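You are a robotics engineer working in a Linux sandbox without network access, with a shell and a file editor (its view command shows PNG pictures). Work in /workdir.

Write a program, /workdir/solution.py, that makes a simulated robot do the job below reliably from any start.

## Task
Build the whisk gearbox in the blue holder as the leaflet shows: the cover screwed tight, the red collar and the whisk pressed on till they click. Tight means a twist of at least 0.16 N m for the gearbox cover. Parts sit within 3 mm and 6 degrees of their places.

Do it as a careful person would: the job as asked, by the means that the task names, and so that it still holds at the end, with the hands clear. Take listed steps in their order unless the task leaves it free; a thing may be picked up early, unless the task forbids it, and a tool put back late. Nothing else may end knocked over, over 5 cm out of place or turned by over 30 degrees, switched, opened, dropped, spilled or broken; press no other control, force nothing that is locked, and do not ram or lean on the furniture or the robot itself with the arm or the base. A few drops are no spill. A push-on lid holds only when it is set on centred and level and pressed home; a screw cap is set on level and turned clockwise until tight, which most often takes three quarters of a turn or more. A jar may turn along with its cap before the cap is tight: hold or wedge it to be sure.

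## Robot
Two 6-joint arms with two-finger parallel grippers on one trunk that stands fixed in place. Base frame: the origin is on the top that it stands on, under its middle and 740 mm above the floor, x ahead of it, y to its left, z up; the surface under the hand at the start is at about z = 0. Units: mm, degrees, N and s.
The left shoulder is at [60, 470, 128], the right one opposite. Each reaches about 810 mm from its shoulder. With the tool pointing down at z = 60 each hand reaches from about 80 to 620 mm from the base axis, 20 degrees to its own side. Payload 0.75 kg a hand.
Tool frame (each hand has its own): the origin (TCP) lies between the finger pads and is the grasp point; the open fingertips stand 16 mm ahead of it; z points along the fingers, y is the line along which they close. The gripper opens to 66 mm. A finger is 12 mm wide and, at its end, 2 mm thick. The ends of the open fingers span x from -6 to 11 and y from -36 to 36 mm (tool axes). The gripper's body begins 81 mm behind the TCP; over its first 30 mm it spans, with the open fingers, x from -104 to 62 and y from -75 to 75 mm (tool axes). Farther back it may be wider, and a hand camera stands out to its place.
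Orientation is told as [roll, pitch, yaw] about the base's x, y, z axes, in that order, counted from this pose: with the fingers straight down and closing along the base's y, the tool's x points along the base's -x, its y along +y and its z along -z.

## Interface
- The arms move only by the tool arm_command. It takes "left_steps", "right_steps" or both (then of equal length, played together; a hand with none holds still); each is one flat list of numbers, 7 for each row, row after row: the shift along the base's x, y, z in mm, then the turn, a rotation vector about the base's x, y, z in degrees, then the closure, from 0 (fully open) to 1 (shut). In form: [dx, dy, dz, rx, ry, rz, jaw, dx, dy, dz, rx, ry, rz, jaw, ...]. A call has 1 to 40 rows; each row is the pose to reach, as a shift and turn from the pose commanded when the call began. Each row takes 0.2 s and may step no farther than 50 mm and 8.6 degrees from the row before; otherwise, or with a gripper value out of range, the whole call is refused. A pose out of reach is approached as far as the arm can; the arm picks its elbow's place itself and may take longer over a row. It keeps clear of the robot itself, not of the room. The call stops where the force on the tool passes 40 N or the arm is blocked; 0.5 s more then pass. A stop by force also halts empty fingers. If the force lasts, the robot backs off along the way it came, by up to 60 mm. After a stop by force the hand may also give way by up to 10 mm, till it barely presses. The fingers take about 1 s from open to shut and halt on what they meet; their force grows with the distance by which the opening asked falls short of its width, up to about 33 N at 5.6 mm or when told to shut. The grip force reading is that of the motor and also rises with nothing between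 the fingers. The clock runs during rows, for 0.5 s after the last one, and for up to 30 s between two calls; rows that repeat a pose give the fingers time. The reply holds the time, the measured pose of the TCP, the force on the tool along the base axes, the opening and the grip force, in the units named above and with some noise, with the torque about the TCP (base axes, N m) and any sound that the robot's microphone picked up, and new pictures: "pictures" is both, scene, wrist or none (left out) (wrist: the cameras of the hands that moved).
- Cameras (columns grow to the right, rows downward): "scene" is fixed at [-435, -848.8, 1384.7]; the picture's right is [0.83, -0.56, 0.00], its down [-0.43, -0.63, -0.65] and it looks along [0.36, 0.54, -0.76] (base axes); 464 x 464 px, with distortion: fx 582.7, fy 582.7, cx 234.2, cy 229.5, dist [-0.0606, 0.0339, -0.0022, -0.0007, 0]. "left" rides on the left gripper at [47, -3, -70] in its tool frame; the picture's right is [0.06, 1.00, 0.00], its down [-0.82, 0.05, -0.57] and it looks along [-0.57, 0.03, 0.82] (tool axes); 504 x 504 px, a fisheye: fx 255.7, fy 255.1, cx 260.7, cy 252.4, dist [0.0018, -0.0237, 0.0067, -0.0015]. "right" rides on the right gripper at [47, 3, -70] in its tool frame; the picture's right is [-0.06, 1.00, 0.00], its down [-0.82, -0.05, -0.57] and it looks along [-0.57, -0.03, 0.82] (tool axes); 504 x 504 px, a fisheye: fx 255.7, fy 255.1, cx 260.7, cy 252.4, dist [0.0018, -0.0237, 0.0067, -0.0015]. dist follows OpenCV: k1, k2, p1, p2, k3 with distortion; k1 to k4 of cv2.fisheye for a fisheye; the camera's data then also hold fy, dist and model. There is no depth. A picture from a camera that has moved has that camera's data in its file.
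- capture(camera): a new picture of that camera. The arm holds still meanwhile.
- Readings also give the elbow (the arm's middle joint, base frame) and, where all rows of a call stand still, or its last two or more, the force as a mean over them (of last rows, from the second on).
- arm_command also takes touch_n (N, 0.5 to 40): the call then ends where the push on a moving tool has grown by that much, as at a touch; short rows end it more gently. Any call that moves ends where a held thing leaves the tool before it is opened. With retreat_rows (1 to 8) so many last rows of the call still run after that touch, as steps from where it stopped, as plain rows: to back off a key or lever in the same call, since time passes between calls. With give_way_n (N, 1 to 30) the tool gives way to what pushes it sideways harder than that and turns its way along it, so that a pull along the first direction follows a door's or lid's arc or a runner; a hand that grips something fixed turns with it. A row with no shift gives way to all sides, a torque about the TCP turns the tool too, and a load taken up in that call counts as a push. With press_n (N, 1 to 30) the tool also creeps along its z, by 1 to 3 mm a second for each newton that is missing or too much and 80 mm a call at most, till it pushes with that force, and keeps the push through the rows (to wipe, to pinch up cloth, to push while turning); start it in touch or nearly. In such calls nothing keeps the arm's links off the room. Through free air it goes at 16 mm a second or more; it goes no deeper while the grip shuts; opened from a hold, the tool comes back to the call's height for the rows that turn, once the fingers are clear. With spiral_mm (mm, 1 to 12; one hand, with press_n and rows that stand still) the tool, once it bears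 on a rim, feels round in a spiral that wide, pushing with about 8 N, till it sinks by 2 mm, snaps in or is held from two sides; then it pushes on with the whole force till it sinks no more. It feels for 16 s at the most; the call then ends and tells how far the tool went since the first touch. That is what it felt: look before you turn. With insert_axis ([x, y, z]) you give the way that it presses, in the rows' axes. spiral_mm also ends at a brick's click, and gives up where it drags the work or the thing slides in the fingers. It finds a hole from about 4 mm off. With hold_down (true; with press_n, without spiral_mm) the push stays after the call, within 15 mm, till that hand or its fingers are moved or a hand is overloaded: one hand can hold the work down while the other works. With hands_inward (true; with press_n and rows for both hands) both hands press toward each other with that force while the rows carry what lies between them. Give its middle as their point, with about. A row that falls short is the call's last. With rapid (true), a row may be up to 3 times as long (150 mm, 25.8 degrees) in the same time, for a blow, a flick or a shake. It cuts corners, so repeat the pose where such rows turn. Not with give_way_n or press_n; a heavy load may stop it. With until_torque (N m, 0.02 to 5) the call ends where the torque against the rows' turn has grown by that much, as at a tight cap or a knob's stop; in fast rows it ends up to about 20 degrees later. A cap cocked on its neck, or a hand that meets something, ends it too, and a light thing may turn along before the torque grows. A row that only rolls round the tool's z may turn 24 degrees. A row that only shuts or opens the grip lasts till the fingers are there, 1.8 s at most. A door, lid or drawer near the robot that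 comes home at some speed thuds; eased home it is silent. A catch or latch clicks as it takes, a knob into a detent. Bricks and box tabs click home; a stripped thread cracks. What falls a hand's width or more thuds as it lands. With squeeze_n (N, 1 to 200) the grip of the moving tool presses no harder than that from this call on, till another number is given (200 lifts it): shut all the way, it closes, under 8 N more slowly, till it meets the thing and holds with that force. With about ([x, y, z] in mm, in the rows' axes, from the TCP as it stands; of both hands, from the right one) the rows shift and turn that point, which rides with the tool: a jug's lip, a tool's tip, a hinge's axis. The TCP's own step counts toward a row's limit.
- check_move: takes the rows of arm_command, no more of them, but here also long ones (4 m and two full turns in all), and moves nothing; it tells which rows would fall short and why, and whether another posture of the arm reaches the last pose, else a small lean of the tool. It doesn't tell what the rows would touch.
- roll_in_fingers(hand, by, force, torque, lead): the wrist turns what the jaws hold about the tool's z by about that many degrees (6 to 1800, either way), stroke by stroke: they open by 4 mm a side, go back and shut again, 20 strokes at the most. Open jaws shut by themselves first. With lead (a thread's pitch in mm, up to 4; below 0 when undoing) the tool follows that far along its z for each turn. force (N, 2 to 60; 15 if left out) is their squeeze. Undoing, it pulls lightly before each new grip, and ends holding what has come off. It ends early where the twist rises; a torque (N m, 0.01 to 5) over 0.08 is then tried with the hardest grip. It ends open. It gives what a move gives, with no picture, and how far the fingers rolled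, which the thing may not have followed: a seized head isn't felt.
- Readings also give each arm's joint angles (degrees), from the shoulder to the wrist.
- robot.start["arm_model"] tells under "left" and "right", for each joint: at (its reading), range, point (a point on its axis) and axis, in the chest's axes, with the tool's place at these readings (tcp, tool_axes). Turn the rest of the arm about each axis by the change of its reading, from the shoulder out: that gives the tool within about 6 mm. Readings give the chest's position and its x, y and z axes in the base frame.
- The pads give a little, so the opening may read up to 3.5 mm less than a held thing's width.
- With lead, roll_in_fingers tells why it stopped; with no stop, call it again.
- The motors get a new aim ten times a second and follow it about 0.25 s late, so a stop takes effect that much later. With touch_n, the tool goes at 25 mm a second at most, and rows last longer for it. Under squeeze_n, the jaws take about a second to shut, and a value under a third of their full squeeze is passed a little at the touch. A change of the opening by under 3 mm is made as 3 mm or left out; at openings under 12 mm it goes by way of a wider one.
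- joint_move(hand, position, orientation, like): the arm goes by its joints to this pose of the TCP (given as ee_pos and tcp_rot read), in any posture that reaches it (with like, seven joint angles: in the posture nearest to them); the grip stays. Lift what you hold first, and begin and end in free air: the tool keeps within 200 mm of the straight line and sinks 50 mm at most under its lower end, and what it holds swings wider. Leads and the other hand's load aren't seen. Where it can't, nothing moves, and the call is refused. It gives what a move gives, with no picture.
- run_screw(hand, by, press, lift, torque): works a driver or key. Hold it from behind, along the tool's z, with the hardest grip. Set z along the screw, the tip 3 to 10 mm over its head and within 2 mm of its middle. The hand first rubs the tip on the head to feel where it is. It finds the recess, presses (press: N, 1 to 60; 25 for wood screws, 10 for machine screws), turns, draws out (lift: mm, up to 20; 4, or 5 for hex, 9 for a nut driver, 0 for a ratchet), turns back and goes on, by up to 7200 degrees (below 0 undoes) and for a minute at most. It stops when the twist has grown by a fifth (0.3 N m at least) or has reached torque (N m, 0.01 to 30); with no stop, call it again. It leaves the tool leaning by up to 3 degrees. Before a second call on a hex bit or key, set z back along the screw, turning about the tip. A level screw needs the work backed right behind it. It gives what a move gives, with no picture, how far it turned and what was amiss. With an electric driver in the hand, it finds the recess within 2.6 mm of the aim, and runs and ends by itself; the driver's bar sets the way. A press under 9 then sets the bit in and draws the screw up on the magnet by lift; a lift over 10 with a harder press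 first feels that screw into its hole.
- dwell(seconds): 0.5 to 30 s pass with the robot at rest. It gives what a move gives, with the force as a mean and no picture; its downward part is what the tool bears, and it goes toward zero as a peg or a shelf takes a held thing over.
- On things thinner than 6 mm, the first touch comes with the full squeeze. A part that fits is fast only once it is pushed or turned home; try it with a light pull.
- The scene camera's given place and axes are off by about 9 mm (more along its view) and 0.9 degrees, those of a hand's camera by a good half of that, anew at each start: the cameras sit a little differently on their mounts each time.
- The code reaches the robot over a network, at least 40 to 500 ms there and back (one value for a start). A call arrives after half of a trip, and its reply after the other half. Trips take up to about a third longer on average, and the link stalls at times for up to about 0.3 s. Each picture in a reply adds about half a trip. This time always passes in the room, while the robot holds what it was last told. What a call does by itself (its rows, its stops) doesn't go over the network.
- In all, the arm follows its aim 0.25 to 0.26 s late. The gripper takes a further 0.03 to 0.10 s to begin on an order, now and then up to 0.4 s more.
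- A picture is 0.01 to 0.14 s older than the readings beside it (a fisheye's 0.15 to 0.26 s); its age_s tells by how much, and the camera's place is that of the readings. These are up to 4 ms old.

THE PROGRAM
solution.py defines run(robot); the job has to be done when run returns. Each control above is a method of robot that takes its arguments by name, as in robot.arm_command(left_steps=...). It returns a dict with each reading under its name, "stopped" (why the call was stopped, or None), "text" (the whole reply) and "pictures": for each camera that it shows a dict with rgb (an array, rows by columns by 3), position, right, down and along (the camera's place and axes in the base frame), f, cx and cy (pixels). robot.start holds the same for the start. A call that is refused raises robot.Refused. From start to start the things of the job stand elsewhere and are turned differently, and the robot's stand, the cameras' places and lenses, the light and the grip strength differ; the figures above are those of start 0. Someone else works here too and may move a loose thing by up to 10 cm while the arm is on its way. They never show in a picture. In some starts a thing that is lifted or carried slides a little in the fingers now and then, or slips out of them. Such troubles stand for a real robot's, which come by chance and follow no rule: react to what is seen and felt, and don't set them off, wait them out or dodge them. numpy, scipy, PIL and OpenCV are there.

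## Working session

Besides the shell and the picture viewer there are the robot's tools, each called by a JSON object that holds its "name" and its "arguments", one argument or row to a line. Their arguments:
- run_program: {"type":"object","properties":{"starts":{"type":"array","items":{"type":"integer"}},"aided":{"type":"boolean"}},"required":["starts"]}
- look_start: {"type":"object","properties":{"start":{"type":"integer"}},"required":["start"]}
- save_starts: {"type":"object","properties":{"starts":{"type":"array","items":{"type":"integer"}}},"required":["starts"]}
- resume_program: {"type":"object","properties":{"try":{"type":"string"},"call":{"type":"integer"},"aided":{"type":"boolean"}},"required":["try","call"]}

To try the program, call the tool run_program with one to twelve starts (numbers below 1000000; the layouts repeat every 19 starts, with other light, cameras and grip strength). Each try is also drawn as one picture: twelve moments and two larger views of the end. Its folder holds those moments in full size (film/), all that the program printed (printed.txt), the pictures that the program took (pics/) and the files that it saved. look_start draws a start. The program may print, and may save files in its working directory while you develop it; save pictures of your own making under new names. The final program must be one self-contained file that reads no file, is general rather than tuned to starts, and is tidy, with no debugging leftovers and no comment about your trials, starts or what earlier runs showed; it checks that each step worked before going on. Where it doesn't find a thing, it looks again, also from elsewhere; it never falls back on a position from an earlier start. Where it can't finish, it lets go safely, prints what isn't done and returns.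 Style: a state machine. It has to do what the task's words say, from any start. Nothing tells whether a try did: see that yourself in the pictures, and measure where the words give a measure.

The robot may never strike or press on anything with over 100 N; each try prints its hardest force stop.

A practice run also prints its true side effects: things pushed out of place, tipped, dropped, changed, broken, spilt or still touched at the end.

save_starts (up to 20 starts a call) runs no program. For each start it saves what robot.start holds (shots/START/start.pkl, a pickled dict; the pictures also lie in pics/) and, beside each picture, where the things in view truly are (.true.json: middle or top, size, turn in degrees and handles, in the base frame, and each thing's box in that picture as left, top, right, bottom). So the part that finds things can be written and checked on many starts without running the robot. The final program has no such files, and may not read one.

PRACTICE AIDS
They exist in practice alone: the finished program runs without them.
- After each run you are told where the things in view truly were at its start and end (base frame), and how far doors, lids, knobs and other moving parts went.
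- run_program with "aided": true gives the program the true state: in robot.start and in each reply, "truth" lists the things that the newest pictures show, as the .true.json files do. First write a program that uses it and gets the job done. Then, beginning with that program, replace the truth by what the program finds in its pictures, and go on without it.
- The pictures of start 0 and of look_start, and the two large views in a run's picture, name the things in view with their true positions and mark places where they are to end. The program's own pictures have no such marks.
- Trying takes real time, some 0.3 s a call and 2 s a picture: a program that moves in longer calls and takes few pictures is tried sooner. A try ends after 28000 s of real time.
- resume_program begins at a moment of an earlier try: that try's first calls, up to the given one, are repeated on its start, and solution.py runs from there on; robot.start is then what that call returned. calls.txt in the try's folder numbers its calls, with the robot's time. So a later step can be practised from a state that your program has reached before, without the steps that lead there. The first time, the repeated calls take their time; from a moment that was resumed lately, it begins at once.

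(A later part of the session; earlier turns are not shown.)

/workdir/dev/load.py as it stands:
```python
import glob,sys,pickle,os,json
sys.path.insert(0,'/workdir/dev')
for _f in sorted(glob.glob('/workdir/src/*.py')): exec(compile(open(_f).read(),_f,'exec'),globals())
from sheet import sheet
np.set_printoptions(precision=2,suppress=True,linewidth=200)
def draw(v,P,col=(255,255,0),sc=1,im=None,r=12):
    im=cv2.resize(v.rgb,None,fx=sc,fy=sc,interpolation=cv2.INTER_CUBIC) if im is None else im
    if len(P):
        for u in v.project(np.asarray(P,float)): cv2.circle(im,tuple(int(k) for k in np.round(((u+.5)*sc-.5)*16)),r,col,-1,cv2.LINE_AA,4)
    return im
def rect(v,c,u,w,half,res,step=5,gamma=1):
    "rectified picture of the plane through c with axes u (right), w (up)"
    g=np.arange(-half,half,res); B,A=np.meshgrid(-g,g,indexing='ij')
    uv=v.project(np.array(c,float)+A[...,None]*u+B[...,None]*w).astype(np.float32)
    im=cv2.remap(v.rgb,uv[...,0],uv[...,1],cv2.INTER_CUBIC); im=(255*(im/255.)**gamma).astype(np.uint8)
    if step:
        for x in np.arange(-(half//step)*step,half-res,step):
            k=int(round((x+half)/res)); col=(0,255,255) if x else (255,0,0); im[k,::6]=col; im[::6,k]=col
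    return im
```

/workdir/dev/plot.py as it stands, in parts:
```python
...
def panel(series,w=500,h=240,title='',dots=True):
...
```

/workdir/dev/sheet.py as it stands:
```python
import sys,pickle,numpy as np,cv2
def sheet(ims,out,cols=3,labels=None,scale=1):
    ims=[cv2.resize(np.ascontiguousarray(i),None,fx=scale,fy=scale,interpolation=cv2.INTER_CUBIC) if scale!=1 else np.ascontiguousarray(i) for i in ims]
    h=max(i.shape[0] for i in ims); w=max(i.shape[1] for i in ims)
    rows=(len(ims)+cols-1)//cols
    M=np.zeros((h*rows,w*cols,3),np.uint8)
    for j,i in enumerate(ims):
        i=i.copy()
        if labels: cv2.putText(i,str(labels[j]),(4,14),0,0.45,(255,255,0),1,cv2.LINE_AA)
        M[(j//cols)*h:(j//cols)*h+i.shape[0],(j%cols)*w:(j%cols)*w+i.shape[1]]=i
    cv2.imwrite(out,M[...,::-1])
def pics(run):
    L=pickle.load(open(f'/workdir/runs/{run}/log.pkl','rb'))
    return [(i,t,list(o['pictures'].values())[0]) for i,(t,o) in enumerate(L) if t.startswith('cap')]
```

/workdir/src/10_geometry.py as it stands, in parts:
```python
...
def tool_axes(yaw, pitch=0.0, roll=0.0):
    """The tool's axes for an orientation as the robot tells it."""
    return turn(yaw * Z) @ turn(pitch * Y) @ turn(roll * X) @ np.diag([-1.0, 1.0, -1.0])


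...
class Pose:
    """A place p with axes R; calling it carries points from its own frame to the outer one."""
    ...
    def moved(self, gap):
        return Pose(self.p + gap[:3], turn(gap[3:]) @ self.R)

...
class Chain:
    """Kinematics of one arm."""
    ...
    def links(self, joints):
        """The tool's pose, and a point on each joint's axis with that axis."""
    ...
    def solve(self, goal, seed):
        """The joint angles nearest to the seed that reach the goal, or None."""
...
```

```bash
cd /workdir/runs; sed 's/  */ /g' 011_start5/out.txt | cut -c1-190
```

```text
dict_values([(34, 35), 0, (79, 79)])
dict_values([(39, 39), (71, 71), 0])
===== brass pinion call 10
found [464.6 101.5 0. ] 0.9166666666666666 ([461.0, 98.0, 9.0], 0, 29.0)
found [465. 101.5 0.1] 0.75 err [ 1.1 1.8 -4.7 -0.2 0.1 -0. ]
grasp err [-2.3 3.6 -7.6 0.5 0.5 0.1] [-1. 0.4 1.7]
gripped 10.1 29.5 in hand [-0.6 0.4 18.7] 0.6666666666666666 ([461.0, 98.0, 9.0], 0, 29.0)
over 16 part [-4.2 2.5 47.1 0.4 0.7 -0.4] inh [-0.5 -0.2 18.5] 0.75 F [ 0.8 -1.1 2.8] op 10.1 ([246.0, 12.0, 56.0], 1, 14.0) (67, 67) None
hover 17 part [ 3.4 0.9 43.8 -0.3 -0.2 0.1] inh [-0.2 -0.1 18.2] 0.9 F [-1.1 1.3 2.6] op 10.1 ([254.0, 11.0, 52.0], 0, 15.0) (67, 67) None
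hover 18 part [ 0.6 3.5 37. 0.3 0.2 0.3] inh [-0. -0.1 17.9] 0.8 F [ 2.9 -4.1 9.9] op 10.1 ([251.0, 13.0, 45.0], 0, 15.0) (68, 68) None
hover 19 part [ 0.4 3.3 37.4 0.5 0.1 -0.2] inh [ 0.2 -0.1 17.6] 0.86 F [-4.2 9.4 1.8] op 10.1 ([251.0, 12.0, 45.0], 0, 14.0) (68, 68) None
hover 20 part [-0.7 -0.8 37.1 -0.1 0.1 -0.2] inh [ 0.4 -0.1 17.2] 1.0 F [-3.7 13.2 1. ] op 10.1 ([250.0, 8.0, 45.0], 0, 14.0) (72, 72) None
hover 21 part [-1. 1.4 36.8 0.4 0. 0.1] inh [ 0.6 -0.1 16.9] 0.95 F [ 3.2 -8.3 -1.5] op 10.1 ([250.0, 11.0, 44.0], 0, 15.0) (68, 69) None
in 22 part [-1. 1.8 34.6 0.2 0.3 0.1] inh [ 0.8 -0.1 16.7] 0.95 F [-2.2 3.2 9.3] op 10.1 ([250.0, 11.0, 41.0], 0, 15.0) (69, 69) None
down 23 part [-0.5 0.6 34.7 -0.4 -0.1 -0.2] inh [ 1. -0.2 16.4] 1.0 F [-2.6 7.7 26.3] op 10.1 ([250.0, 9.0, 41.0], 0, 14.0) (68, 70) None
released 16.1 [ 1.1 0.6 51.5] of: [180.0, -170.0] | chest position: [-0.0, -0.1, 127.8] | chest axes: [[1.0, 0.0, 0.0], [0.0, 1.0, 0.0], [0.0, 0.0, 1.0]]
RESULT [ 0.3 -2.6 30. ] 0.97 ([251.0, 8.0, 38.0], 5, 15.0)
===== white planet gear call 25
found [141.1 162.6 4. ] 1.0 ([140.0, 163.0, 9.0], 0, -72.0)
found [141.2 162.5 4. ] 1.0 err [-0.9 0.9 -0.7 -0.1 0. -0.2]
grasp err [-1. 1.6 -2.5 -0.1 -0.1 -0.3] [-0.1 -0.6 3.8]
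gripped 11.9 29.0 in hand [ 2.6 -0. 15.6] 1.0 ([141.0, 164.0, 9.0], 0, -74.0)
over 31 part [-0.5 1.5 52.3 0.6 -0. 0.2] inh [ 2.6 0. 15.6] 1.0 F [ 0. -1.6 3.4] op 11.9 ([262.0, 11.0, 57.0], 1, -43.0) (86, 96) None
hover 32 part [-0.5 1.5 49.5 0.4 -0.1 0.2] inh [ 2.6 0. 15.6] 1.0 F [ 4.6 -9.3 0.5] op 11.9 ([262.0, 11.0, 55.0], 1, -43.0) (86, 96) None
hover 33 part [-0.6 -1.7 46.8 -0.4 0. -0.2] inh [ 2.6 0. 15.6] 1.0 F [-3.8 7.8 1.3] op 11.9 ([262.0, 8.0, 52.0], 0, -44.0) (94, 94) None
hover 34 part [ 1.6 -0.9 50.2 -0. -0.3 0.1] inh [ 2.6 0. 15.6] 1.0 F [-1.5 2.9 -3.1] op 11.9 ([264.0, 9.0, 55.0], 1, -44.0) (97, 97) None
hover 35 part [-0.3 0. 46.7 -0.1 0.1 0.1] inh [ 2.6 0. 15.6] 1.0 F [ 3.8 -8.9 -0.2] op 11.9 ([262.0, 10.0, 52.0], 0, -44.0) (96, 96) None
in 36 part [ 0.1 0.6 38.3 0.3 -0.3 -0.2] inh [ 2.7 -0. 15.6] 1.0 F [ 2.3 -1. 4.1] op 11.9 ([262.0, 11.0, 43.0], 1, -44.0) (92, 92) None
down 37 part [ 0.8 0.2 35.6 -0.5 -0.3 -0.3] inh [ 2.6 -0.1 15.5] 0.79 F [ 0.5 -1.5 14.8] op 11.9 ([263.0, 10.0, 40.0], 1, -44.0) (91, 92) None
released 21.7 [ 2.8 -1. 51.5] of: [230.0, -110.0] | chest position: [-0.0, -0.1, 127.8] | chest axes: [[1.0, 0.0, 0.0], [0.0, 1.0, 0.0], [0.0, 0.0, 1.0]]
RESULT [-0.3 0.5 37.4] 1.0 ([263.0, 11.0, 41.0], 0, -44.0)
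===== white planet gear call 39
found [120.6 224.5 4. ] 1.0 ([119.0, 224.0, 9.0], 0, -72.0)
found [120.6 224.8 4. ] 1.0 err [-0.2 2.1 -1. 0.2 0.4 0.3]
grasp err [ 0.5 2.5 -0.9 0.3 -0.1 0.4] [ 1. -0.6 3.4]
gripped 11.9 28.9 in hand [ 2.9 -0.1 17.3] 1.0 ([121.0, 226.0, 9.0], 0, -74.0)
over 45 part [ 2.7 -0.3 49.6 0.3 0.7 0.5] inh [ 2.9 -0. 17.3] 1.0 F [ 1.5 -1.3 3.1] op 11.9 ([246.0, 21.0, 55.0], 1, -104.0) (47, 47) None
hover 46 part [ 0.6 -0.3 48.3 0.7 0.5 0.4] inh [ 2.9 -0. 17.3] 1.0 F [ 3.6 -7.6 -0.1] op 11.9 ([244.0, 21.0, 54.0], 1, -104.0) (48, 48) None
hover 47 part [-0.9 2.1 44.7 0.4 0.2 0.1] inh [ 2.9 -0. 17.3] 1.0 F [ 5.6 -11. -1.6] op 11.9 ([242.0, 24.0, 50.0], 1, -104.0) (46, 46) None
hover 48 part [-0.3 0.9 47.9 0.1 -0.1 -0.2] inh [ 2.9 -0. 17.3] 1.0 F [ 0.2 -2.1 -5.4] op 11.9 ([243.0, 22.0, 54.0], 1, -105.0) (47, 47) None
hover 49 part [-0.8 -0.1 48.7 -0.2 0.4 0.1] inh [ 2.9 -0. 17.2] 1.0 F [-4. 9.3 -0.3] op 11.9 ([242.0, 22.0, 54.0], 0, -104.0) (47, 47) None
hover 50 part [ 0.2 -0.9 47.8 -0.1 0.1 0.2] inh [ 2.9 -0. 17.2] 1.0 F [-2.7 9.7 -0.8] op 11.9 ([243.0, 21.0, 53.0], 0, -104.0) (48, 48) None
in 51 part [-0.3 0.5 39.6 -0.1 0.1 -0.2] inh [ 2.9 -0. 17.2] 1.0 F [ 2.4 -2.9 3.2] op 11.9 ([243.0, 22.0, 45.0], 0, -105.0) (45, 45) None
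down 52 part [-0.1 -0. 35. -0.1 -0.6 -0.2] inh [ 2.8 -0. 17.1] 0.96 F [-0.1 0.1 12. ] op 11.9 ([243.0, 22.0, 41.0], 1, -105.0) (45, 45) None
released 21.3 [ 3.9 -1.2 51.3] 80.0, -170.0] | chest position: [-0.0, -0.1, 127.8] | chest axes: [[1.0, 0.0, 0.0001], [0.0, 1.0, 0.0], [-0.0001, 0.0, 1.0]]
RESULT [-1.7 1.3 41. ] 1.0 ([243.0, 21.0, 41.0], 0, -104.0)
===== yellow bell gear call 55
found [ 190.5 -181.7 4. ] 1.0 ([188.0, -182.0, 17.0], 0, -109.0)
found [ 190.7 -181.6 4.1] 0.9803921568627451 err [-1. -7.2 -5.3 -0.7 0.3 -0. ]
grasp err [-0.6 -3. -3.1 -0.3 0.3 -0.4] [-2. -4.4 1.1]
gripped 44.1 29.1 in hand [ 2.7 -0. 18. ] 1.0 ([189.0, -183.0, 17.0], 0, -109.0)
over 61 part [-1.1 -3. 47.2 -0.8 0.5 0.1] inh [ 2.9 -0.1 17.7] 1.0 F [0.4 1.6 2.3] op 44.1 ([249.0, 7.0, 60.0], 1, -79.0) (54, 54) None
hover 62 part [-0.1 -0.5 47.2 -0.1 0.2 0.1] inh [ 3.1 -0.1 17.5] 1.0 F [ 2. 4.3 -2.3] op 44.1 ([250.0, 10.0, 60.0], 0, -79.0) (55, 55) None
hover 63 part [ 0.1 0. 48.8 -0.1 0.2 0.1] inh [ 3.1 -0.1 17.5] 1.0 F [-0.4 0.6 -3.9] op 44.1 ([250.0, 10.0, 62.0], 0, -79.0) (56, 56) None
in 64 part [-1.5 -2.6 38.9 -0.2 -0. 0.1] inh [ 3.6 -0.1 17.8] 0.94 F [-0.2 -1.2 3.9] op 44.1 ([249.0, 8.0, 52.0], 3, -79.0) (66, 66) None
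down 65 part [ 0.8 2.2 37.2 1.1 -0.2 -0.1] inh [ 4. -0.1 18.1] 0.84 F [-2.4 -6. 7.5] op 44.1 ([251.0, 13.0, 51.0], 4, -79.0) (58, 59) None
released 53.9 [ 2.6 5.3 49.5] of: [160.0, -180.0] | chest position: [-0.0, -0.1, 127.8] | chest axes: [[1.0, 0.0, 0.0], [0.0, 1.0, 0.0], [0.0, 0.0, 1.0]]
RESULT [ 0.3 -0.4 36.8] 1.0 ([250.0, 10.0, 49.0], 0, -78.0)
===== pin deck call 67
found [ 159.7 -276.3 4.1] 0.5617977528089888 ([156.0, -276.0, 17.0], 0, -109.0)
found [ 159.4 -276.5 4.3] 0.5714285714285714 err [ 1.2 -0.7 -1.9 -0.1 -0.4 -0.2]
grasp err [-0.2 0.2 -0.5 0.1 -0. 0.5] [ 0.3 -0.3 3.2]
gripped 50.8 28.8 in hand [ 3.5 -0.2 20.7] 0.59375 ([156.0, -276.0, 17.0], 0, -109.0)
over 73 part [ 1. 2. 56. -0.5 0.2 0.4] inh [ 3.9 -0.2 19.9] 0.78 F [0.1 1.8 2.9] op 50.8 ([251.0, 12.0, 68.0], 1, -89.0) (56, 56) None
hover 74 part [-2.6 -1. 45.1 -0.6 1. 0.2] inh [ 4.3 -0.1 19.6] 0.36 F [ 4.8 11. 0.4] op 50.8 ([248.0, 10.0, 57.0], 1, -89.0) (54, 54) None
hover 75 part [ 0.7 0.3 51.1 -0.1 0.1 -0.1] inh [ 4.2 -0.1 19.7] 0.73 F [ 3.4 6.3 -3.7] op 50.8 ([251.0, 11.0, 63.0], 0, -90.0) (56, 56) None
hover 76 part [ 0.3 -0.5 50.3 0. 0. 0.1] inh [ 4.2 -0.1 19.7] 0.71 F [ 4.5 12.3 -0.9] op 50.8 ([250.0, 10.0, 62.0], 0, -89.0) (55, 55) None
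hover 77 part [-0. 1. 52.5 0.2 -0.2 0.1] inh [ 4.1 -0.2 19.8] 0.7 F [-4.1 -9.2 -1.5] op 50.8 ([250.0, 11.0, 65.0], 0, -89.0) (56, 56) None
hover 78 part [-2. -2. 45.6 -0.2 0.3 -0.1] inh [ 4.1 -0.2 19.6] 0.41 F [0.7 0.6 1.3] op 50.8 ([248.0, 8.0, 58.0], 0, -90.0) (54, 54) None
in 79 part [ 0.4 -1.5 44.9 -0. 0.1 -0.2] inh [ 4.2 -0.8 19.4] 0.3 F [ -4.1 -10.1 0.1] op 50.8 ([250.0, 9.0, 57.0], 0, -90.0) (55, 55) None
down 80 part [-0.7 -0.1 37.9 0.3 -0.3 0.4] inh [ 4.6 0.5 18.9] 0.45 F [ 2.1 2.8 15.1] op 50.8 ([250.0, 10.0, 49.0], 0, -89.0) (54, 54) None
released 60.5 [ 1. 1.1 48.8] of: [160.0, -180.0] | chest position: [-0.0, -0.1, 127.8] | chest axes: [[1.0, 0.0, 0.0], [0.0, 1.0, 0.0], [0.0, 0.0, 1.0]]
RESULT [ 0.2 0.1 37.2] 0.63 ([250.0, 10.0, 49.0], 0, -89.0)
===== black planet gear call 83
found [199.5 181.8 4. ] 1.0 ([199.0, 182.0, 9.0], 0, -72.0)
found [199.4 181.8 4. ] 1.0 err [-2. 5.4 -2.1 0.8 0.1 -0.3]
grasp err [-0.2 0.2 -1.7 -0.1 -0.1 0.1] [-2.8 4.8 1.8]
gripped 11.9 28.9 in hand [ 3.6 -0. 16.3] 1.0 ([199.0, 182.0, 9.0], 0, -77.0)
over 89 part [-1.4 3.8 66.3 1.2 -0.8 0.1] inh [ 3.5 -0. 16.3] 1.0 F [ 0.3 -1.8 2.3] op 11.9 ([261.0, 14.0, 71.0], 1, -47.0) (85, 85) None
hover 90 part [-0.4 1.1 62.5 0.4 -0.1 0.1] inh [ 3.5 -0. 16.3] 1.0 F [-4.9 8.7 0.2] op 11.9 ([262.0, 11.0, 67.0], 1, -47.0) (84, 84) None
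hover 91 part [ 0.2 -1.9 66.5 -0.1 -0.1 0.1] inh [ 3.5 -0. 16.3] 1.0 F [-1. -1.7 -3.3] op 11.9 ([263.0, 8.0, 71.0], 0, -47.0) (86, 86) None
hover 92 part [-0.8 -0.5 62.2 -0.2 0.1 0.1] inh [ 3.6 0. 16.2] 1.0 F [ 6.2 -11.8 0. ] op 11.9 ([262.0, 9.0, 67.0], 0, -47.0) (84, 84) None
hover 93 part [ 1.6 -1.4 66.2 -0.4 -0.1 -0.2] inh [ 3.6 0. 16.2] 1.0 F [-2.7 5.2 -3.2] op 11.9 ([264.0, 9.0, 71.0], 0, -47.0) (86, 86) None
hover 94 part [-0.3 1.2 61.6 0.5 -0. -0.2] inh [ 3.5 0. 16.2] 1.0 F [-0.2 0.6 4.8] op 11.9 ([262.0, 11.0, 66.0], 1, -47.0) (84, 84) None
in 95 part [ 2.6 -0.8 53.8 0.3 0.1 0.1] inh [ 1.1 -1.6 16.2] 0.25 F [ 0.2 -4.3 2.2] op 11.9 ([263.0, 11.0, 58.0], 0, -47.0) (84, 84) None
down 96 part [-0.4 -2.8 52.3 -0.6 -0.1 0.1] inh [ 3.8 -3.3 16.2] 0.47 F [ 6.5 -10. 2.9] op 11.9 ([262.0, 10.0, 57.0], 1, -46.0) (84, 84) None
released 21.7 [ 2.4 0. 68. ] of: [230.0, -110.0] | chest position: [-0.0, -0.1, 127.8] | chest axes: [[1.0, 0.0, 0.0], [0.0, 1.0, 0.0], [0.0, 0.0, 1.0]]
RESULT [ 0.1 -1.8 52.5] 0.29 ([262.0, 12.0, 57.0], 0, -46.0)
===== black planet gear call 98
found [178.9 244.3 4. ] 0.7916666666666666 ([178.0, 244.0, 9.0], 0, -72.0)
found [179.2 243.9 4. ] 1.0 err [-2.1 0.1 -0.4 0. 0. -0.1]
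grasp err [-0.7 -0.5 -1. 0. 0.1 -0.1] [ 0. -1.1 4.4]
gripped 11.9 29.3 in hand [ 3.3 -0. 17. ] 1.0 ([178.0, 244.0, 9.0], 1, -78.0)
over 104 part [-0. -2.3 68. 0.3 0.5 0.4] inh [ 3.3 0. 17. ] 1.0 F [ 1.6 -1.2 3.4] op 11.9 ([243.0, 19.0, 73.0], 1, -107.0) (64, 64) None
hover 105 part [-1.2 -0.2 63.3 0.8 0.4 0.2] inh [ 3.3 0. 17. ] 1.0 F [ 3.2 -7.7 1.2] op 11.9 ([242.0, 21.0, 68.0], 2, -108.0) (45, 45) None
hover 106 part [ 0.9 0.8 60.9 0.3 0.3 0.1] inh [ 3.3 0. 17. ] 1.0 F [ 4.8 -11.7 -0.4] op 11.9 ([244.0, 22.0, 66.0], 1, -108.0) (43, 43) None
hover 107 part [ 0.8 -0.5 65.8 -0.2 -0.1 0.1] inh [ 3.2 0.1 17.1] 1.0 F [ 3.1 -9.9 -2.2] op 11.9 ([244.0, 21.0, 71.0], 0, -108.0) (45, 45) None
hover 108 part [-2.2 0.1 61.9 -0.1 0.1 -0.1] inh [ 3.3 0. 17.1] 1.0 F [ 3.1 -4.8 7.3] op 11.9 ([241.0, 22.0, 67.0], 1, -108.0) (42, 42) None
hover 109 part [ 1.2 -0.5 63.7 -0. -0.1 -0.1] inh [ 3.3 0. 17.1] 1.0 F [-4.2 9.7 -1.6] op 11.9 ([244.0, 21.0, 69.0], 0, -108.0) (45, 45) None
in 110 part [-0.3 0.1 56.6 -0. 0.4 0.1] inh [ 3.3 0. 17.1] 1.0 F [ 1.5 -2.7 3.2] op 11.9 ([243.0, 22.0, 61.0], 1, -107.0) (41, 41) None
down 111 part [-1.7 -3.3 51.9 -0.3 0.1 -0. ] inh [ 1.2 -2.8 17.1] 0.35 F [ 1.6 -3.4 14.3] op 11.9 ([243.0, 21.0, 57.0], 0, -107.0) (40, 40) None
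released 21.7 [ 1.3 -3. 69.1] of: [180.0, -170.0] | chest position: [-0.0, -0.1, 127.8] | chest axes: [[1.0, 0.0, 0.0], [0.0, 1.0, 0.0], [0.0, 0.0, 1.0]]
RESULT [-1.5 3.5 51.1] 0.25 ([243.0, 21.0, 57.0], 0, -107.0)
===== black planet gear call 113
found [158.7 307.3 4. ] 0.8333333333333334 ([158.0, 306.0, 9.0], 0, -72.0)
found [158.6 307.4 4. ] 1.0 err [-0.7 1.2 0.9 0.2 -0.2 0.2]
grasp err [-0.1 -0.5 -0.6 0.1 -0.2 0.1] [0.8 0. 4.3]
gripped 11.9 28.8 in hand [ 3.5 -0. 16.4] 1.0 ([158.0, 305.0, 9.0], 0, -72.0)
over 119 part [ 0.4 -2. 65.9 0.5 2.2 0. ] inh [ 3.4 0.1 16.4] 1.0 F [-0.2 1.6 1.8] op 11.9 ([244.0, -2.0, 71.0], 2, -163.0) (71, 71) None
hover 120 part [ 1.2 -0.7 53.4 1.3 0.8 -0.1] inh [ 3. 3.1 16.4] 0.4 F [ 3.8 -10.7 -2.5] op 11.9 ([243.0, 1.0, 59.0], 2, -163.0) (73, 73) None
hover 121 part [-2.4 -0. 65.4 0. -0.1 -0.2] inh [ 3.4 0.1 16.4] 1.0 F [ 4.5 -11.8 -2. ] op 11.9 ([241.0, 0.0, 70.0], 0, -163.0) (72, 72) None
hover 122 part [-2.3 -0.2 65.6 -0.1 0.1 0. ] inh [ 3.4 0. 16.3] 1.0 F [-1.4 3.3 0.5] op 11.9 ([242.0, -1.0, 71.0], 0, -163.0) (71, 72) None
hover 123 part [ 1.5 -2.1 67.7 -0.5 -0.5 -0. ] inh [ 3.5 0.1 16.3] 0.96 F [-3.8 10.3 -2.3] op 11.9 ([245.0, -2.0, 73.0], 1, -163.0) (70, 71) None
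hover 124 part [ 0.2 1.8 63.7 0.4 0.2 -0. ] inh [ 3.5 0.1 16.3] 1.0 F [-0.1 -0.4 3.1] op 11.9 ([244.0, 1.0, 69.0], 1, -163.0) (73, 74) None
in 125 part [-0.2 0.9 61.9 -0. 0.1 -0. ] inh [ 3.5 0. 16.2] 1.0 F [-0.3 2.2 12.3] op 11.9 ([244.0, 0.0, 67.0], 0, -163.0) (72, 73) None
down 126 part [ 1.4 -3.8 51.8 -0.6 -0.2 -0.1] inh [ 2.4 2.7 16.2] 0.29 F [-0.2 -2.1 13.5] op 11.9 ([243.0, -2.0, 58.0], 7, -165.0) (73, 73) None
released 21.7 [-1.7 -4.8 68.3] of: [120.0, -220.0] | chest position: [-0.0, -0.1, 127.8] | chest axes: [[1.0, 0.0, 0.0], [0.0, 1.0, 0.0], [0.0, 0.0, 1.0]]
RESULT [-2.7 1.9 51.4] 0.25 ([243.0, -1.0, 57.0], 0, -164.0)
```

```bash
cd /workdir/runs; sed 's/  */ /g' 011_start24/out.txt | cut -c1-190 | head -62
```

```text
dict_values([(36, 37), 0, (80, 80)])
dict_values([(36, 41), (45, 71), 0])
===== brass pinion call 10
found [471.8 101.5 0. ] 0.8125 ([461.0, 98.0, 9.0], 0, 29.0)
found [471.7 102. 0.1] 1.0 err [-0.7 2.3 -6. 0.6 0.8 0. ]
grasp err [-1.9 3.8 -9.3 0.5 0.6 -0. ] [ 12.1 -11. -1.7]
gripped 10.1 33.4 in hand [-1.1 0.3 18.2] 0.9090909090909091 ([462.0, 99.0, 9.0], 4, 29.0)
over 16 part [-4.2 1.4 44.6 0. 0.9 -0.1] inh [-1.1 0.1 17.9] 0.55 F [ 0.4 -1.5 4. ] op 10.1 ([245.0, 12.0, 54.0], 5, 14.0) (70, 70) None
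hover 17 part [ 2.1 0.6 40.4 0.3 0.1 0.1] inh [-1.3 0.3 17.8] 0.45 F [-3.3 8.9 1.4] op 10.1 ([251.0, 11.0, 50.0], 4, 14.0) (69, 69) None
hover 18 part [-1.7 2.3 35.9 0.5 0.2 0. ] inh [-0.7 -0. 17.6] 0.38 F [ 5.2 -13.2 0. ] op 10.1 ([248.0, 13.0, 45.0], 4, 14.0) (65, 65) None
hover 19 part [ 0.9 -1.1 39.3 -0.5 0.2 0.1] inh [-0.6 -0. 17.3] 0.33 F [ 0.9 -4.4 -3.1] op 10.1 ([251.0, 9.0, 48.0], 4, 14.0) (70, 70) None
hover 20 part [-0.2 2.2 36.4 0.5 -0. 0.2] inh [-0.5 0. 17.1] 0.52 F [0.4 1.2 4.3] op 10.1 ([250.0, 12.0, 45.0], 3, 14.0) (66, 66) None
hover 21 part [-0.4 -0.5 37.1 -0.2 0.2 0.2] inh [-0.3 -0.1 16.8] 0.55 F [-4.9 9.2 1.1] op 10.1 ([250.0, 9.0, 46.0], 4, 14.0) (68, 68) None
in 22 part [-0.1 -1.2 36.7 -0.5 -0.3 -0.4] inh [-0.2 0. 16.6] 0.71 F [-0.2 1.9 12. ] op 9.9 ([250.0, 9.0, 45.0], 2, 14.0) (68, 68) None
down 23 part [ 0.9 -2.4 35.5 -1.3 -0.2 -0.1] inh [-0.9 0.3 16.5] 0.57 F [-3.6 5.7 23. ] op 9.9 ([250.0, 8.0, 45.0], 4, 14.0) (67, 68) None
released 16.1 [-0.5 -1.3 52.1] z of: [180.0, -170.0] | chest position: [0.0, 0.1, 128.0] | chest axes: [[1.0, 0.0, 0.0], [0.0, 1.0, 0.0], [0.0, 0.0, 1.0]]
RESULT [-1.8 5.7 34.7] 0.67 ([250.0, 12.0, 42.0], 19, 8.0)
===== white planet gear call 25
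found [146.6 153.4 4. ] 1.0 ([140.0, 163.0, 9.0], 0, -72.0)
found [146.3 153.2 4. ] 1.0 err [-0.2 -2.7 3.2 -0.8 -0.2 0.1]
grasp err [ 0.9 2.5 -1.7 0.4 0.3 0.3] [-0.7 1.2 1.7]
gripped 11.7 33.7 in hand [ 3.4 -0. 16.2] 1.0 ([142.0, 165.0, 9.0], 0, -74.0)
over 31 part [-1.8 -0.5 52.2 0.4 0.4 0.4] inh [ 3.4 -0.1 16.2] 1.0 F [ 0.2 -1.3 3.8] op 11.7 ([260.0, 10.0, 57.0], 1, -44.0) (88, 89) None
hover 32 part [ 1.8 1. 50.1 0.5 -0.4 -0. ] inh [ 3.4 -0. 16.2] 1.0 F [ 3. -7.2 0.9] op 11.7 ([264.0, 11.0, 55.0], 1, -44.0) (93, 95) None
hover 33 part [ 0.9 -0.3 49.1 0. -0.1 -0. ] inh [ 3.3 -0. 16.2] 1.0 F [ 3.3 -7.2 -0.8] op 11.7 ([263.0, 10.0, 54.0], 1, -44.0) (91, 93) None
hover 34 part [-0.6 -0.5 47.7 -0. -0.1 -0.2] inh [ 3.3 -0. 16.3] 1.0 F [ 4.7 -8.8 0.7] op 11.7 ([261.0, 9.0, 53.0], 0, -45.0) (89, 89) None
hover 35 part [ 0.1 -2.4 50.8 -0.3 -0.2 -0. ] inh [ 3.3 -0. 16.3] 1.0 F [-2.9 6.7 -2.2] op 11.7 ([262.0, 8.0, 56.0], 0, -44.0) (94, 94) None
hover 36 part [-0.3 -0.7 48.1 -0.1 -0.2 -0. ] inh [ 3.3 -0. 16.3] 1.0 F [ 3.6 -8.6 0. ] op 11.7 ([262.0, 9.0, 54.0], 0, -44.0) (88, 89) None
in 37 part [ 1. 0.8 38.2 0.1 0.4 0.1] inh [ 3.3 -0. 16.3] 1.0 F [ 1.9 -1.7 3.3] op 11.7 ([263.0, 11.0, 44.0], 1, -44.0) (81, 88) None
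down 38 part [ 1.1 0.2 35.1 -0.1 0.1 -0. ] inh [ 3.1 -0. 16.2] 1.0 F [ 1.7 -2.8 14.8] op 11.7 ([263.0, 10.0, 40.0], 0, -44.0) (86, 87) None
released 21.6 [ 4.2 0.7 51.5] z of: [230.0, -110.0] | chest position: [0.0, 0.1, 128.0] | chest axes: [[1.0, 0.0, 0.0], [0.0, 1.0, 0.0], [0.0, 0.0, 1.0]]
RESULT [-0.2 -0.4 37.9] 1.0 ([263.0, 10.0, 41.0], 0, -45.0)
===== white planet gear call 40
found [124.7 217.3 4. ] 1.0 ([119.0, 224.0, 9.0], 0, -72.0)
found [124.7 216.9 4. ] 1.0 err [ 0.3 -2.8 2.9 -1. -0. 0.6]
grasp err [-1.4 1.4 1.1 -0. -0.3 0. ] [ 0.5 1.5 13.9]
gripped 11.7 32.9 in hand [ 2.1 -0.2 18.8] 0.2916666666666667 ([123.0, 229.0, 8.0], 0, -75.0)
over 46 part [-1. -3.6 49.2 0.1 1.1 0.2] inh [ 2.2 -0.1 18.7] 1.0 F [ 1.2 -1.4 2.8] op 11.7 ([242.0, 19.0, 57.0], 1, -105.0) (64, 64) None
hover 47 part [-2.5 -0. 43.8 0.7 0.8 0.2] inh [ 2.2 -0.1 18.7] 1.0 F [ 4.6 -10.5 1.7] op 11.7 ([240.0, 23.0, 51.0], 1, -105.0) (61, 61) None
hover 48 part [-0.2 0.7 44.7 0.5 0.1 -0.1] inh [ 2.3 -0.1 18.6] 1.0 F [ 3.8 -10.8 -2.2] op 11.7 ([242.0, 23.0, 52.0], 1, -105.0) (61, 61) None
hover 49 part [-0.5 0.1 48.4 0.1 0.1 0.1] inh [ 2.3 -0.1 18.6] 1.0 F [ 3.6 -7.7 -3. ] op 11.7 ([242.0, 23.0, 56.0], 1, -105.0) (61, 61) None
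in 50 part [ 0.9 0.6 44.5 -0.2 -0.3 -0. ] inh [ 2.3 -0.1 18.5] 1.0 F [-1.2 1.4 5. ] op 11.7 ([243.0, 23.0, 52.0], 1, -105.0) (44, 44) None
down 51 part [-0.5 0.5 41. -0.6 -0.2 0.1] inh [ 3.3 -0.2 18.4] 0.88 F [-1.3 4.9 18.7] op 11.7 ([242.0, 23.0, 49.0], 10, -106.0) (43, 43) None
released 21.6 [ 1. -2.8 58.9] z of: [180.0, -170.0] | chest position: [0.0, 0.1, 128.0] | chest axes: [[1.0, 0.0, 0.0], [0.0, 1.0, 0.0], [0.0, 0.0, 1.0]]
RESULT [ 5.2 -5.8 26.8] 0.71 ([263.0, 10.0, 41.0], 0, -45.0)
===== yellow bell gear call 54
found [ 193.3 -186.6 4. ] 1.0 ([188.0, -182.0, 17.0], 0, -109.0)
found [ 193.3 -186.5 4. ] 1.0 err [-3.9 -5.9 -3.8 -0.8 0.8 0. ]
grasp err [-0.9 -1.2 -0.9 0.1 0. 0. ] [-1.9 -3.9 2.2]
gripped 43.9 32.5 in hand [ 2.8 -0.1 19.3] 1.0 ([189.0, -182.0, 17.0], 0, -109.0)
over 60 part [-2.2 -2.2 51.6 -0.3 1.1 0.2] inh [ 3. -0.2 19.1] 1.0 F [1.7 4.1 6.2] op 43.9 ([247.0, 8.0, 65.0], 1, -78.0) (56, 56) None
hover 61 part [-1.1 2.3 53.3 0.5 0. 0.2] inh [ 3. -0.2 18.9] 1.0 F [ 0.6 -0.4 -0.8] op 43.9 ([248.0, 12.0, 66.0], 1, -78.0) (58, 58) None
hover 62 part [-3.6 1.1 45.5 0.2 0. -0. ] inh [ 3.2 -0.2 18.8] 1.0 F [0. 5.9 5.4] op 43.9 ([246.0, 11.0, 58.0], 0, -79.0) (59, 60) None
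hover 63 part [-3.9 1.1 45.4 -0.3 0.2 0.1] inh [ 3.2 -0.2 18.8] 1.0 F [-4.7 -7.4 -0.5] op 43.9 ([246.0, 11.0, 58.0], 0, -79.0) (61, 61) None
hover 64 part [-2.3 -0.1 46.1 0.1 0.1 0.6] inh [ 3.2 -0.2 18.8] 1.0 F [ 4. 16.6 2. ] op 43.9 ([247.0, 10.0, 59.0], 0, -78.0) (58, 59) None
hover 65 part [-1.3 0.6 45.4 -0.4 0.3 0.3] inh [ 3.2 -0.2 18.8] 1.0 F [-5. -7.5 0.7] op 43.9 ([248.0, 11.0, 58.0], 0, -78.0) (58, 60) None
in 66 part [-1.2 0.8 44.1 0.6 -0. 0.1] inh [ 3.2 -0.2 18.8] 1.0 F [ 2.2 13.5 4.3] op 43.9 ([248.0, 11.0, 57.0], 1, -78.0) (56, 57) None
down 67 part [ 0.4 4.2 39. 0.9 -0.3 -0. ] inh [ 0.6 -0.1 19. ] 0.93 F [-1.6 6. 16.7] op 43.9 ([248.0, 11.0, 52.0], 9, -78.0) (59, 62) None
released 54.3 [ 4. 0.8 52.1] [160.0, -180.0] | chest position: [0.0, 0.1, 128.0] | chest axes: [[1.0, 0.0, 0.0001], [0.0, 1.0, 0.0], [-0.0001, 0.0, 1.0]]
RESULT [ 1.6 3.6 39.4] 0.48 ([253.0, 15.0, 53.0], 11, -70.0)
===== pin deck call 69
found [ 160.1 -280.3 4. ] 0.7 ([156.0, -276.0, 17.0], 0, -109.0)
```

```bash
cd /workdir/dev; cat plot.py; cat >> load.py <<'EOF'
def readlog(run):
    f=open(f'/workdir/runs/{run}/log.pkl','rb'); L=[]
    while True:
        try: L.append(pickle.load(f))
        except EOFError: return L
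def told(s,h): return Pose(s[h+'_ee_pos'],tool_axes(*s[h+'_tcp_rot'][::-1]))
def joints_of(C,s,h): 
    q=np.array(s[h+'_joint angles'])[Chain.JOINTS]; e=C.solve(told(s,h),q); return q if e is None else e
def torques(C,s,h,q):
    p,P,A=C.links(q); return np.cross(A,(p.p-P)/1000)@np.array(s[h+'_force'])+A@np.array(s[h+'_wrist_torque'])
EOF
cat > t_mot.py <<'EOF'
from load import *
L=readlog('011_start5'); st=L[0][2]; h='left'; C=Chain(st,h); aim=told(st,h); q=joints_of(C,st,h); qa=q.copy()
for i,(n,k,o) in enumerate(L):
    if n!='arm_command' or h+'_steps' not in k: continue
    rows=np.reshape(k[h+'_steps'],(-1,7)); aim=aim.moved(rows[-1,:6]); q2=joints_of(C,o,h); qa2=C.solve(aim,q2)
    if 24<i<54 or 102<i<128:
        s=[0,1,2,4]; da=(qa2-qa)[s]; dq=(q2-q)[s]
        print(i,len(rows),'daim',np.where(abs(da)>9,np.nan,da),'dq',np.where(abs(dq)>9,np.nan,dq),'aim-q',(qa2-q2)[s],'tau',torques(C,o,h,q2)[s])
    q,qa=q2,qa2
EOF
python t_mot.py | sed 's/  */ /g'
```

```text
import numpy as np,cv2
COL=[(200,0,0),(0,150,0),(0,0,220),(200,120,0),(150,0,150),(0,150,150),(0,0,0)]
def panel(series,w=500,h=240,title='',dots=True):
    im=np.full((h,w,3),255,np.uint8)
    X=np.concatenate([np.asarray(s[0],float) for s in series]);Y=np.concatenate([np.asarray(s[1],float) for s in series])
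    x0,x1,y0,y1=np.nanmin(X),np.nanmax(X),np.nanmin(Y),np.nanmax(Y)
    if x1==x0:x1+=1
    if y1==y0:y1+=1
    f=lambda x,y:(int(45+(x-x0)/(x1-x0)*(w-55)),int(h-18-(y-y0)/(y1-y0)*(h-38)))
    for t in np.linspace(0,1,5):
        y=y0+t*(y1-y0);x=x0+t*(x1-x0)
        cv2.line(im,f(x0,y),f(x1,y),(225,225,225)); cv2.putText(im,f'{y:.2f}',(0,f(x0,y)[1]+4),0,0.35,(0,0,0),1,cv2.LINE_AA)
        cv2.line(im,f(x,y0),f(x,y1),(225,225,225)); cv2.putText(im,f'{x:.1f}',(f(x,y0)[0]-16,h-4),0,0.35,(0,0,0),1,cv2.LINE_AA)
    for k,s in enumerate(series):
        P=[f(x,y) for x,y in zip(s[0],s[1]) if np.isfinite(y)]
        if len(s)<3: cv2.polylines(im,[np.array(P)],False,COL[k%7],1,cv2.LINE_AA)
        if dots or len(s)>2:
            for p in P: cv2.circle(im,p,1 if len(s)<3 else 2,COL[k%7],-1)
    cv2.putText(im,title,(50,12),0,0.42,(0,0,0),1,cv2.LINE_AA)
    return im
25 8 daim [ 0.15 -2.86 -4.44 5.31] dq [ 0.57 0.13 -3.06 3.03] aim-q [ 0.31 -0.62 -1.39 0.56] tau [-0.21 1.75 1.34 0.09]
26 17 daim [7.86 nan nan nan] dq [7.97 nan nan nan] aim-q [ 0.2 1.24 0.13 -0.81] tau [ 0.01 -0.83 -0.7 0.16]
27 5 daim [-0.88 2.07 1.02 -3.99] dq [-0.86 1.93 1.38 -4.34] aim-q [ 0.18 1.38 -0.24 -0.47] tau [ 0.08 -0.98 -1.23 -0.13]
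28 3 daim [-0.09 1.21 0.5 -1.56] dq [ 0.05 1.19 0.81 -2.01] aim-q [ 0.04 1.39 -0.54 -0.02] tau [-0. -1.02 -0.84 0.12]
29 3 daim [ 0. -0. 0. 0.] dq [-0.09 -0.05 0.14 -0.1 ] aim-q [ 0.13 1.44 -0.69 0.08] tau [-0.29 -1.9 -1.33 0.24]
31 17 daim [-8.9 nan nan nan] dq [-8.82 nan nan nan] aim-q [ 0.05 1.1 -0.86 0.08] tau [ 0.31 -1.57 -1.17 -0.07]
32 3 daim [-0.08 -1.28 0.5 -0.71] dq [ 0.04 -0.01 0.55 -0.77] aim-q [-0.06 -0.17 -0.91 0.13] tau [-0.22 -0.7 -2.89 -1.87]
33 3 daim [-0.09 1.67 -1.03 -0.45] dq [-0.04 0.34 -0.02 -0.89] aim-q [-0.11 1.16 -1.93 0.57] tau [0.2 0.17 2.35 1.98]
34 3 daim [-0.07 -1.43 -0.15 0.59] dq [-0.05 0. -0.77 0.98] aim-q [-0.13 -0.27 -1.32 0.18] tau [0.13 1.51 1.57 0.41]
35 3 daim [-0. -0.09 1.29 -0.6 ] dq [-0.01 -0.07 0.86 -0.79] aim-q [-0.12 -0.29 -0.89 0.38] tau [ 0.07 -0.29 -2.46 -1.69]
36 6 daim [ 0.35 1.95 0.58 -0.97] dq [ 0.13 0.57 0.68 -0.98] aim-q [ 0.1 1.09 -0.99 0.39] tau [-0.89 -1.96 -1.48 -0.14]
37 6 daim [-0.38 0.55 1.04 -1.59] dq [-0.18 -0.22 1. -1.53] aim-q [-0.09 1.86 -0.95 0.33] tau [ 0.13 -7.1 -4.28 0.08]
38 3 daim [-0. 0. 0. -0.] dq [ 0.04 0. -0.08 -0.19] aim-q [-0.13 1.86 -0.88 0.52] tau [-0.14 -1.38 -2.89 -1.51]
39 10 daim [ 0.07 -3.19 -5.03 6.8 ] dq [ 0.02 -0.7 -4.33 6.72] aim-q [-0.08 -0.64 -1.58 0.6 ] tau [-0.38 2. 1.28 -0.03]
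40 18 daim [nan nan nan nan] dq [nan nan nan nan] aim-q [-0.29 1.76 -0.34 -0.73] tau [ 0.07 -0.72 -1.1 -0.02]
41 6 daim [-0.73 3.38 1.01 -4.3 ] dq [-0.97 3.35 1.05 -4.35] aim-q [-0.04 1.79 -0.39 -0.68] tau [ 0.09 -0.89 -0.84 0.16]
42 3 daim [ 0.31 1.29 0.62 -1.86] dq [ 0.19 1.25 0.62 -1.82] aim-q [ 0.08 1.83 -0.39 -0.72] tau [-0.25 -0.68 -0.81 0.09]
43 3 daim [ 0. -0. 0. 0.] dq [ 0.17 -0.01 0.04 -0.03] aim-q [-0.09 1.84 -0.42 -0.69] tau [ 0. -1.27 -1.63 -0.19]
45 19 daim [-7.95 nan nan nan] dq [-8.35 nan nan nan] aim-q [ 0.31 0.71 -0.57 0.27] tau [-0.43 -1.38 -1.17 -0.12]
46 4 daim [ 0.53 -1.35 0.84 -0.73] dq [0.41 0.09 0.11 0.04] aim-q [ 0.43 -0.73 0.17 -0.5 ] tau [-0.3 -0.32 -2.27 -1.53]
47 3 daim [ 0.13 -0.81 1.03 -1.04] dq [ 0.11 -0.62 1.74 -1.51] aim-q [ 0.45 -0.91 -0.54 -0.02] tau [-0.54 0.16 -3.01 -2.26]
48 4 daim [ 0.01 -0.11 -1.15 0.35] dq [ 0.07 -0.22 -0.27 0.1 ] aim-q [ 0.39 -0.8 -1.42 0.22] tau [ 0.33 2.42 0.88 -0.46]
49 3 daim [-0.32 1.6 -0.2 0.03] dq [-0.15 -0.01 -0.12 -0.02] aim-q [ 0.22 0.81 -1.51 0.27] tau [0.14 0.72 3.01 1.97]
50 3 daim [ 0.32 0.13 -0.09 0.01] dq [ 0.05 0.25 -0.25 0.01] aim-q [ 0.49 0.69 -1.34 0.27] tau [-0.57 0.76 2.91 1.74]
51 6 daim [ 0.05 0.32 1.94 -1.55] dq [-0.01 0.26 1.23 -1.48] aim-q [ 0.56 0.75 -0.63 0.2 ] tau [-0.56 -1.59 -1.78 -0.51]
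52 6 daim [ 0.04 0.65 0.91 -1.57] dq [ 0.27 0.18 0.65 -1.17] aim-q [ 0.32 1.22 -0.36 -0.2 ] tau [ 0.07 -5.53 -3.08 0.28]
53 3 daim [-0. -0. 0. -0.] dq [-0.33 0.1 -0.01 0.02] aim-q [ 0.65 1.12 -0.35 -0.22] tau [-0.5 -3.88 -1.12 0.93]
104 17 daim [5.71 nan nan nan] dq [5.74 nan nan nan] aim-q [ 0.29 0.92 -0.99 0.14] tau [-0.49 -1.49 -1.21 -0.1 ]
105 3 daim [ 0.07 -1.25 1.28 -0.9 ] dq [ 0.18 0.01 0.81 -0.49] aim-q [ 0.18 -0.34 -0.53 -0.27] tau [-0.06 -0.73 -2.42 -1.41]
106 3 daim [-0.33 -0.77 0.76 -0.88] dq [-0.29 -0.32 0.98 -1.15] aim-q [ 0.14 -0.79 -0.74 0. ] tau [ 0.01 -0.23 -3.26 -2.32]
107 4 daim [ 0.35 -0.39 -0.68 0.38] dq [ 0.16 -0.49 -0.15 -0.06] aim-q [ 0.33 -0.69 -1.28 0.44] tau [ 0.43 0.86 -2. -1.81]
108 3 daim [ 0.05 1.57 0.98 -0.67] dq [ 0.2 -0. 0.82 -0.63] aim-q [ 0.17 0.88 -1.12 0.4 ] tau [-0.52 -3.54 -3.42 -0.85]
109 3 daim [-0.35 0.16 -1.32 0.62] dq [-0.24 0.25 -0.82 0.59] aim-q [ 0.06 0.79 -1.62 0.42] tau [0.04 1.06 3.21 1.89]
110 6 daim [ 0.34 0.26 1.99 -1.53] dq [-0.07 0.33 1.02 -0.99] aim-q [ 0.47 0.72 -0.66 -0.12] tau [-0.19 -1.53 -1.61 -0.42]
111 7 daim [ 0.14 0.58 1.15 -1.56] dq [ 0.09 0.02 0.78 -1.39] aim-q [ 0.52 1.28 -0.29 -0.28] tau [-0.07 -6.81 -4.84 -0.41]
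112 3 daim [-0. -0. 0. -0.] dq [ 0. 0.01 -0.05 0.04] aim-q [ 0.51 1.27 -0.24 -0.33] tau [-0. 0.41 0.81 0.29]
113 10 daim [-0.57 -3.67 -4.67 6.26] dq [-0.2 -1.73 -3.39 5.46] aim-q [ 0.15 -0.67 -1.52 0.48] tau [ 0.57 2.02 0.56 -0.7 ]
114 18 daim [-7.92 nan nan nan] dq [nan nan nan nan] aim-q [ 1.23 2.02 -0.31 -0.96] tau [ 0.23 -0.52 -0.53 0.34]
115 5 daim [-0.41 3.71 1.04 -4.88] dq [ 0.09 3.41 0.97 -4.56] aim-q [ 0.74 2.33 -0.24 -1.28] tau [-0.12 -0.44 -0.65 0.19]
116 4 daim [-0.24 1.95 0.62 -2.57] dq [ 0.09 2.13 0.65 -2.87] aim-q [ 0.41 2.15 -0.27 -0.98] tau [-0.1 -0.62 -0.84 0.16]
117 3 daim [ 0. -0. -0. 0.] dq [ 0.05 0.18 0.05 -0.01] aim-q [ 0.36 1.97 -0.32 -0.97] tau [-0.08 -0.49 -0.12 0.33]
119 27 daim [nan nan nan nan] dq [nan nan nan nan] aim-q [ 0.67 0.13 0.22 -1.2 ] tau [-0.21 -0.84 -0.12 0.31]
120 4 daim [ 0.75 -1.66 2.29 -1.92] dq [ 0.68 -0.06 2.49 -2.36] aim-q [ 0.73 -1.47 0.01 -0.76] tau [ 0.12 0.64 -2.35 -2.24]
121 7 daim [ 0.22 -2.02 1.29 -0.96] dq [ 0.36 -1.66 0.57 -0.4 ] aim-q [ 0.59 -1.83 0.73 -1.32] tau [-0.01 0.34 -2.88 -2.6 ]
122 3 daim [-0.51 1.79 -1.46 0.35] dq [-0.12 0.01 -0.05 0. ] aim-q [ 0.21 -0.04 -0.68 -0.97] tau [0.08 0.16 1.06 0.96]
123 3 daim [-0.21 0.26 -0.11 -0.48] dq [-0.15 0.07 -0.55 -0.14] aim-q [ 0.15 0.14 -0.24 -1.32] tau [-0.08 1.59 3.53 2.14]
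124 4 daim [-0.03 0.14 1.31 0.61] dq [-0.14 0.18 0.49 0.44] aim-q [ 0.26 0.1 0.58 -1.15] tau [ 0.15 -1.65 -1.07 -0.14]
125 6 daim [ 0.33 0.3 0.69 -1.54] dq [ 0.04 -0.07 0.45 -0.81] aim-q [ 0.55 0.47 0.82 -1.88] tau [-0.22 -5.82 -2.74 0.69]
126 9 daim [ 0.06 0.91 1.17 -2.1 ] dq [ 0.14 0.45 1.22 -2.34] aim-q [ 0.47 0.93 0.77 -1.64] tau [ 0.45 -6.53 -4.06 -0.01]
127 3 daim [-0. 0. 0. 0.] dq [-0.03 -0.03 0. -0.19] aim-q [ 0.49 0.96 0.76 -1.45] tau [-0.02 -0.22 -0.51 -0.4 ]
```

```bash
cd /workdir/dev; cat > t_mot2.py <<'EOF'
from load import *
from plot import panel
def series(run,h):
    L=readlog(run); st=L[0][2]; C=Chain(st,h); aim=told(st,h); out=[]
    for i,(n,k,o) in enumerate(L):
        if n!='arm_command' or h+'_steps' not in k: continue
        rows=np.reshape(k[h+'_steps'],(-1,7)); aim=aim.moved(rows[-1,:6]); q=joints_of(C,o,h); qa=C.solve(aim,q)
        if qa is None or o['stopped']: break
        p,P,A=C.links(q); Jp=np.cross(A,(p.p-P)/1000).T; F=np.array(o[h+'_force']); M=np.array(o[h+'_wrist_torque'])
        out.append(dict(i=i,q=q,qa=qa,e=qa-q,Jp=Jp,A=A,F=F,M=M,n=len(rows),z=p.p[2]))
    return out
if __name__=='__main__':
    S=series('011_start5','left'); ims=[]
    for s in S:
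        Jp=s['Jp']; s['t']=np.linalg.solve(Jp[:,:3],Jp@Jp.T@s['F']); s['w']=s['A'][3:]@s['M']
    D=[(a,b) for a,b in zip(S,S[1:]) if np.abs(b['q']-a['q']).max()<5 and abs(a['F'][2])<6 and abs(b['F'][2])<6]
    for j in range(6):
        x=[b['e'][j]-a['e'][j] for a,b in D]; y=[np.r_[b['t'],b['w']][j]-np.r_[a['t'],a['w']][j] for a,b in D]
        ims.append(panel([(x,y,1)],400,280,f'j{j} dtau vs de  r={np.corrcoef(x,y)[0,1]:.2f} slope {np.polyfit(x,y,1)[0]:.2f}'))
    sheet(ims,'../v/a.png',3)
    X_=np.array([(b['e']-a['e']) for a,b in D]); Y_=np.array([np.r_[b['t']-a['t'],b['w']-a['w']] for a,b in D]); c=np.linalg.lstsq(X_,Y_,rcond=None)[0]; print(c.T,(Y_-X_@c).std(0),Y_.std(0))
EOF
python t_mot2.py
```

```text
[[-1.45 -0.07 -0.23 -0.21 -0.15  0.62]
 [-1.06 -1.5  -1.82 -1.41 -2.14 -0.09]
 [-2.78  0.64 -6.96 -1.86 -4.87  1.6 ]
 [ 0.04 -0.01  0.03 -0.29  0.06 -0.11]
 [ 0.24  0.11  0.18  0.2   0.25 -0.17]
 [ 0.03  0.   -0.01 -0.09 -0.   -0.05]] [0.49 0.63 2.09 0.1  0.18 0.04] [0.56 1.35 3.97 0.12 0.21 0.04]
```

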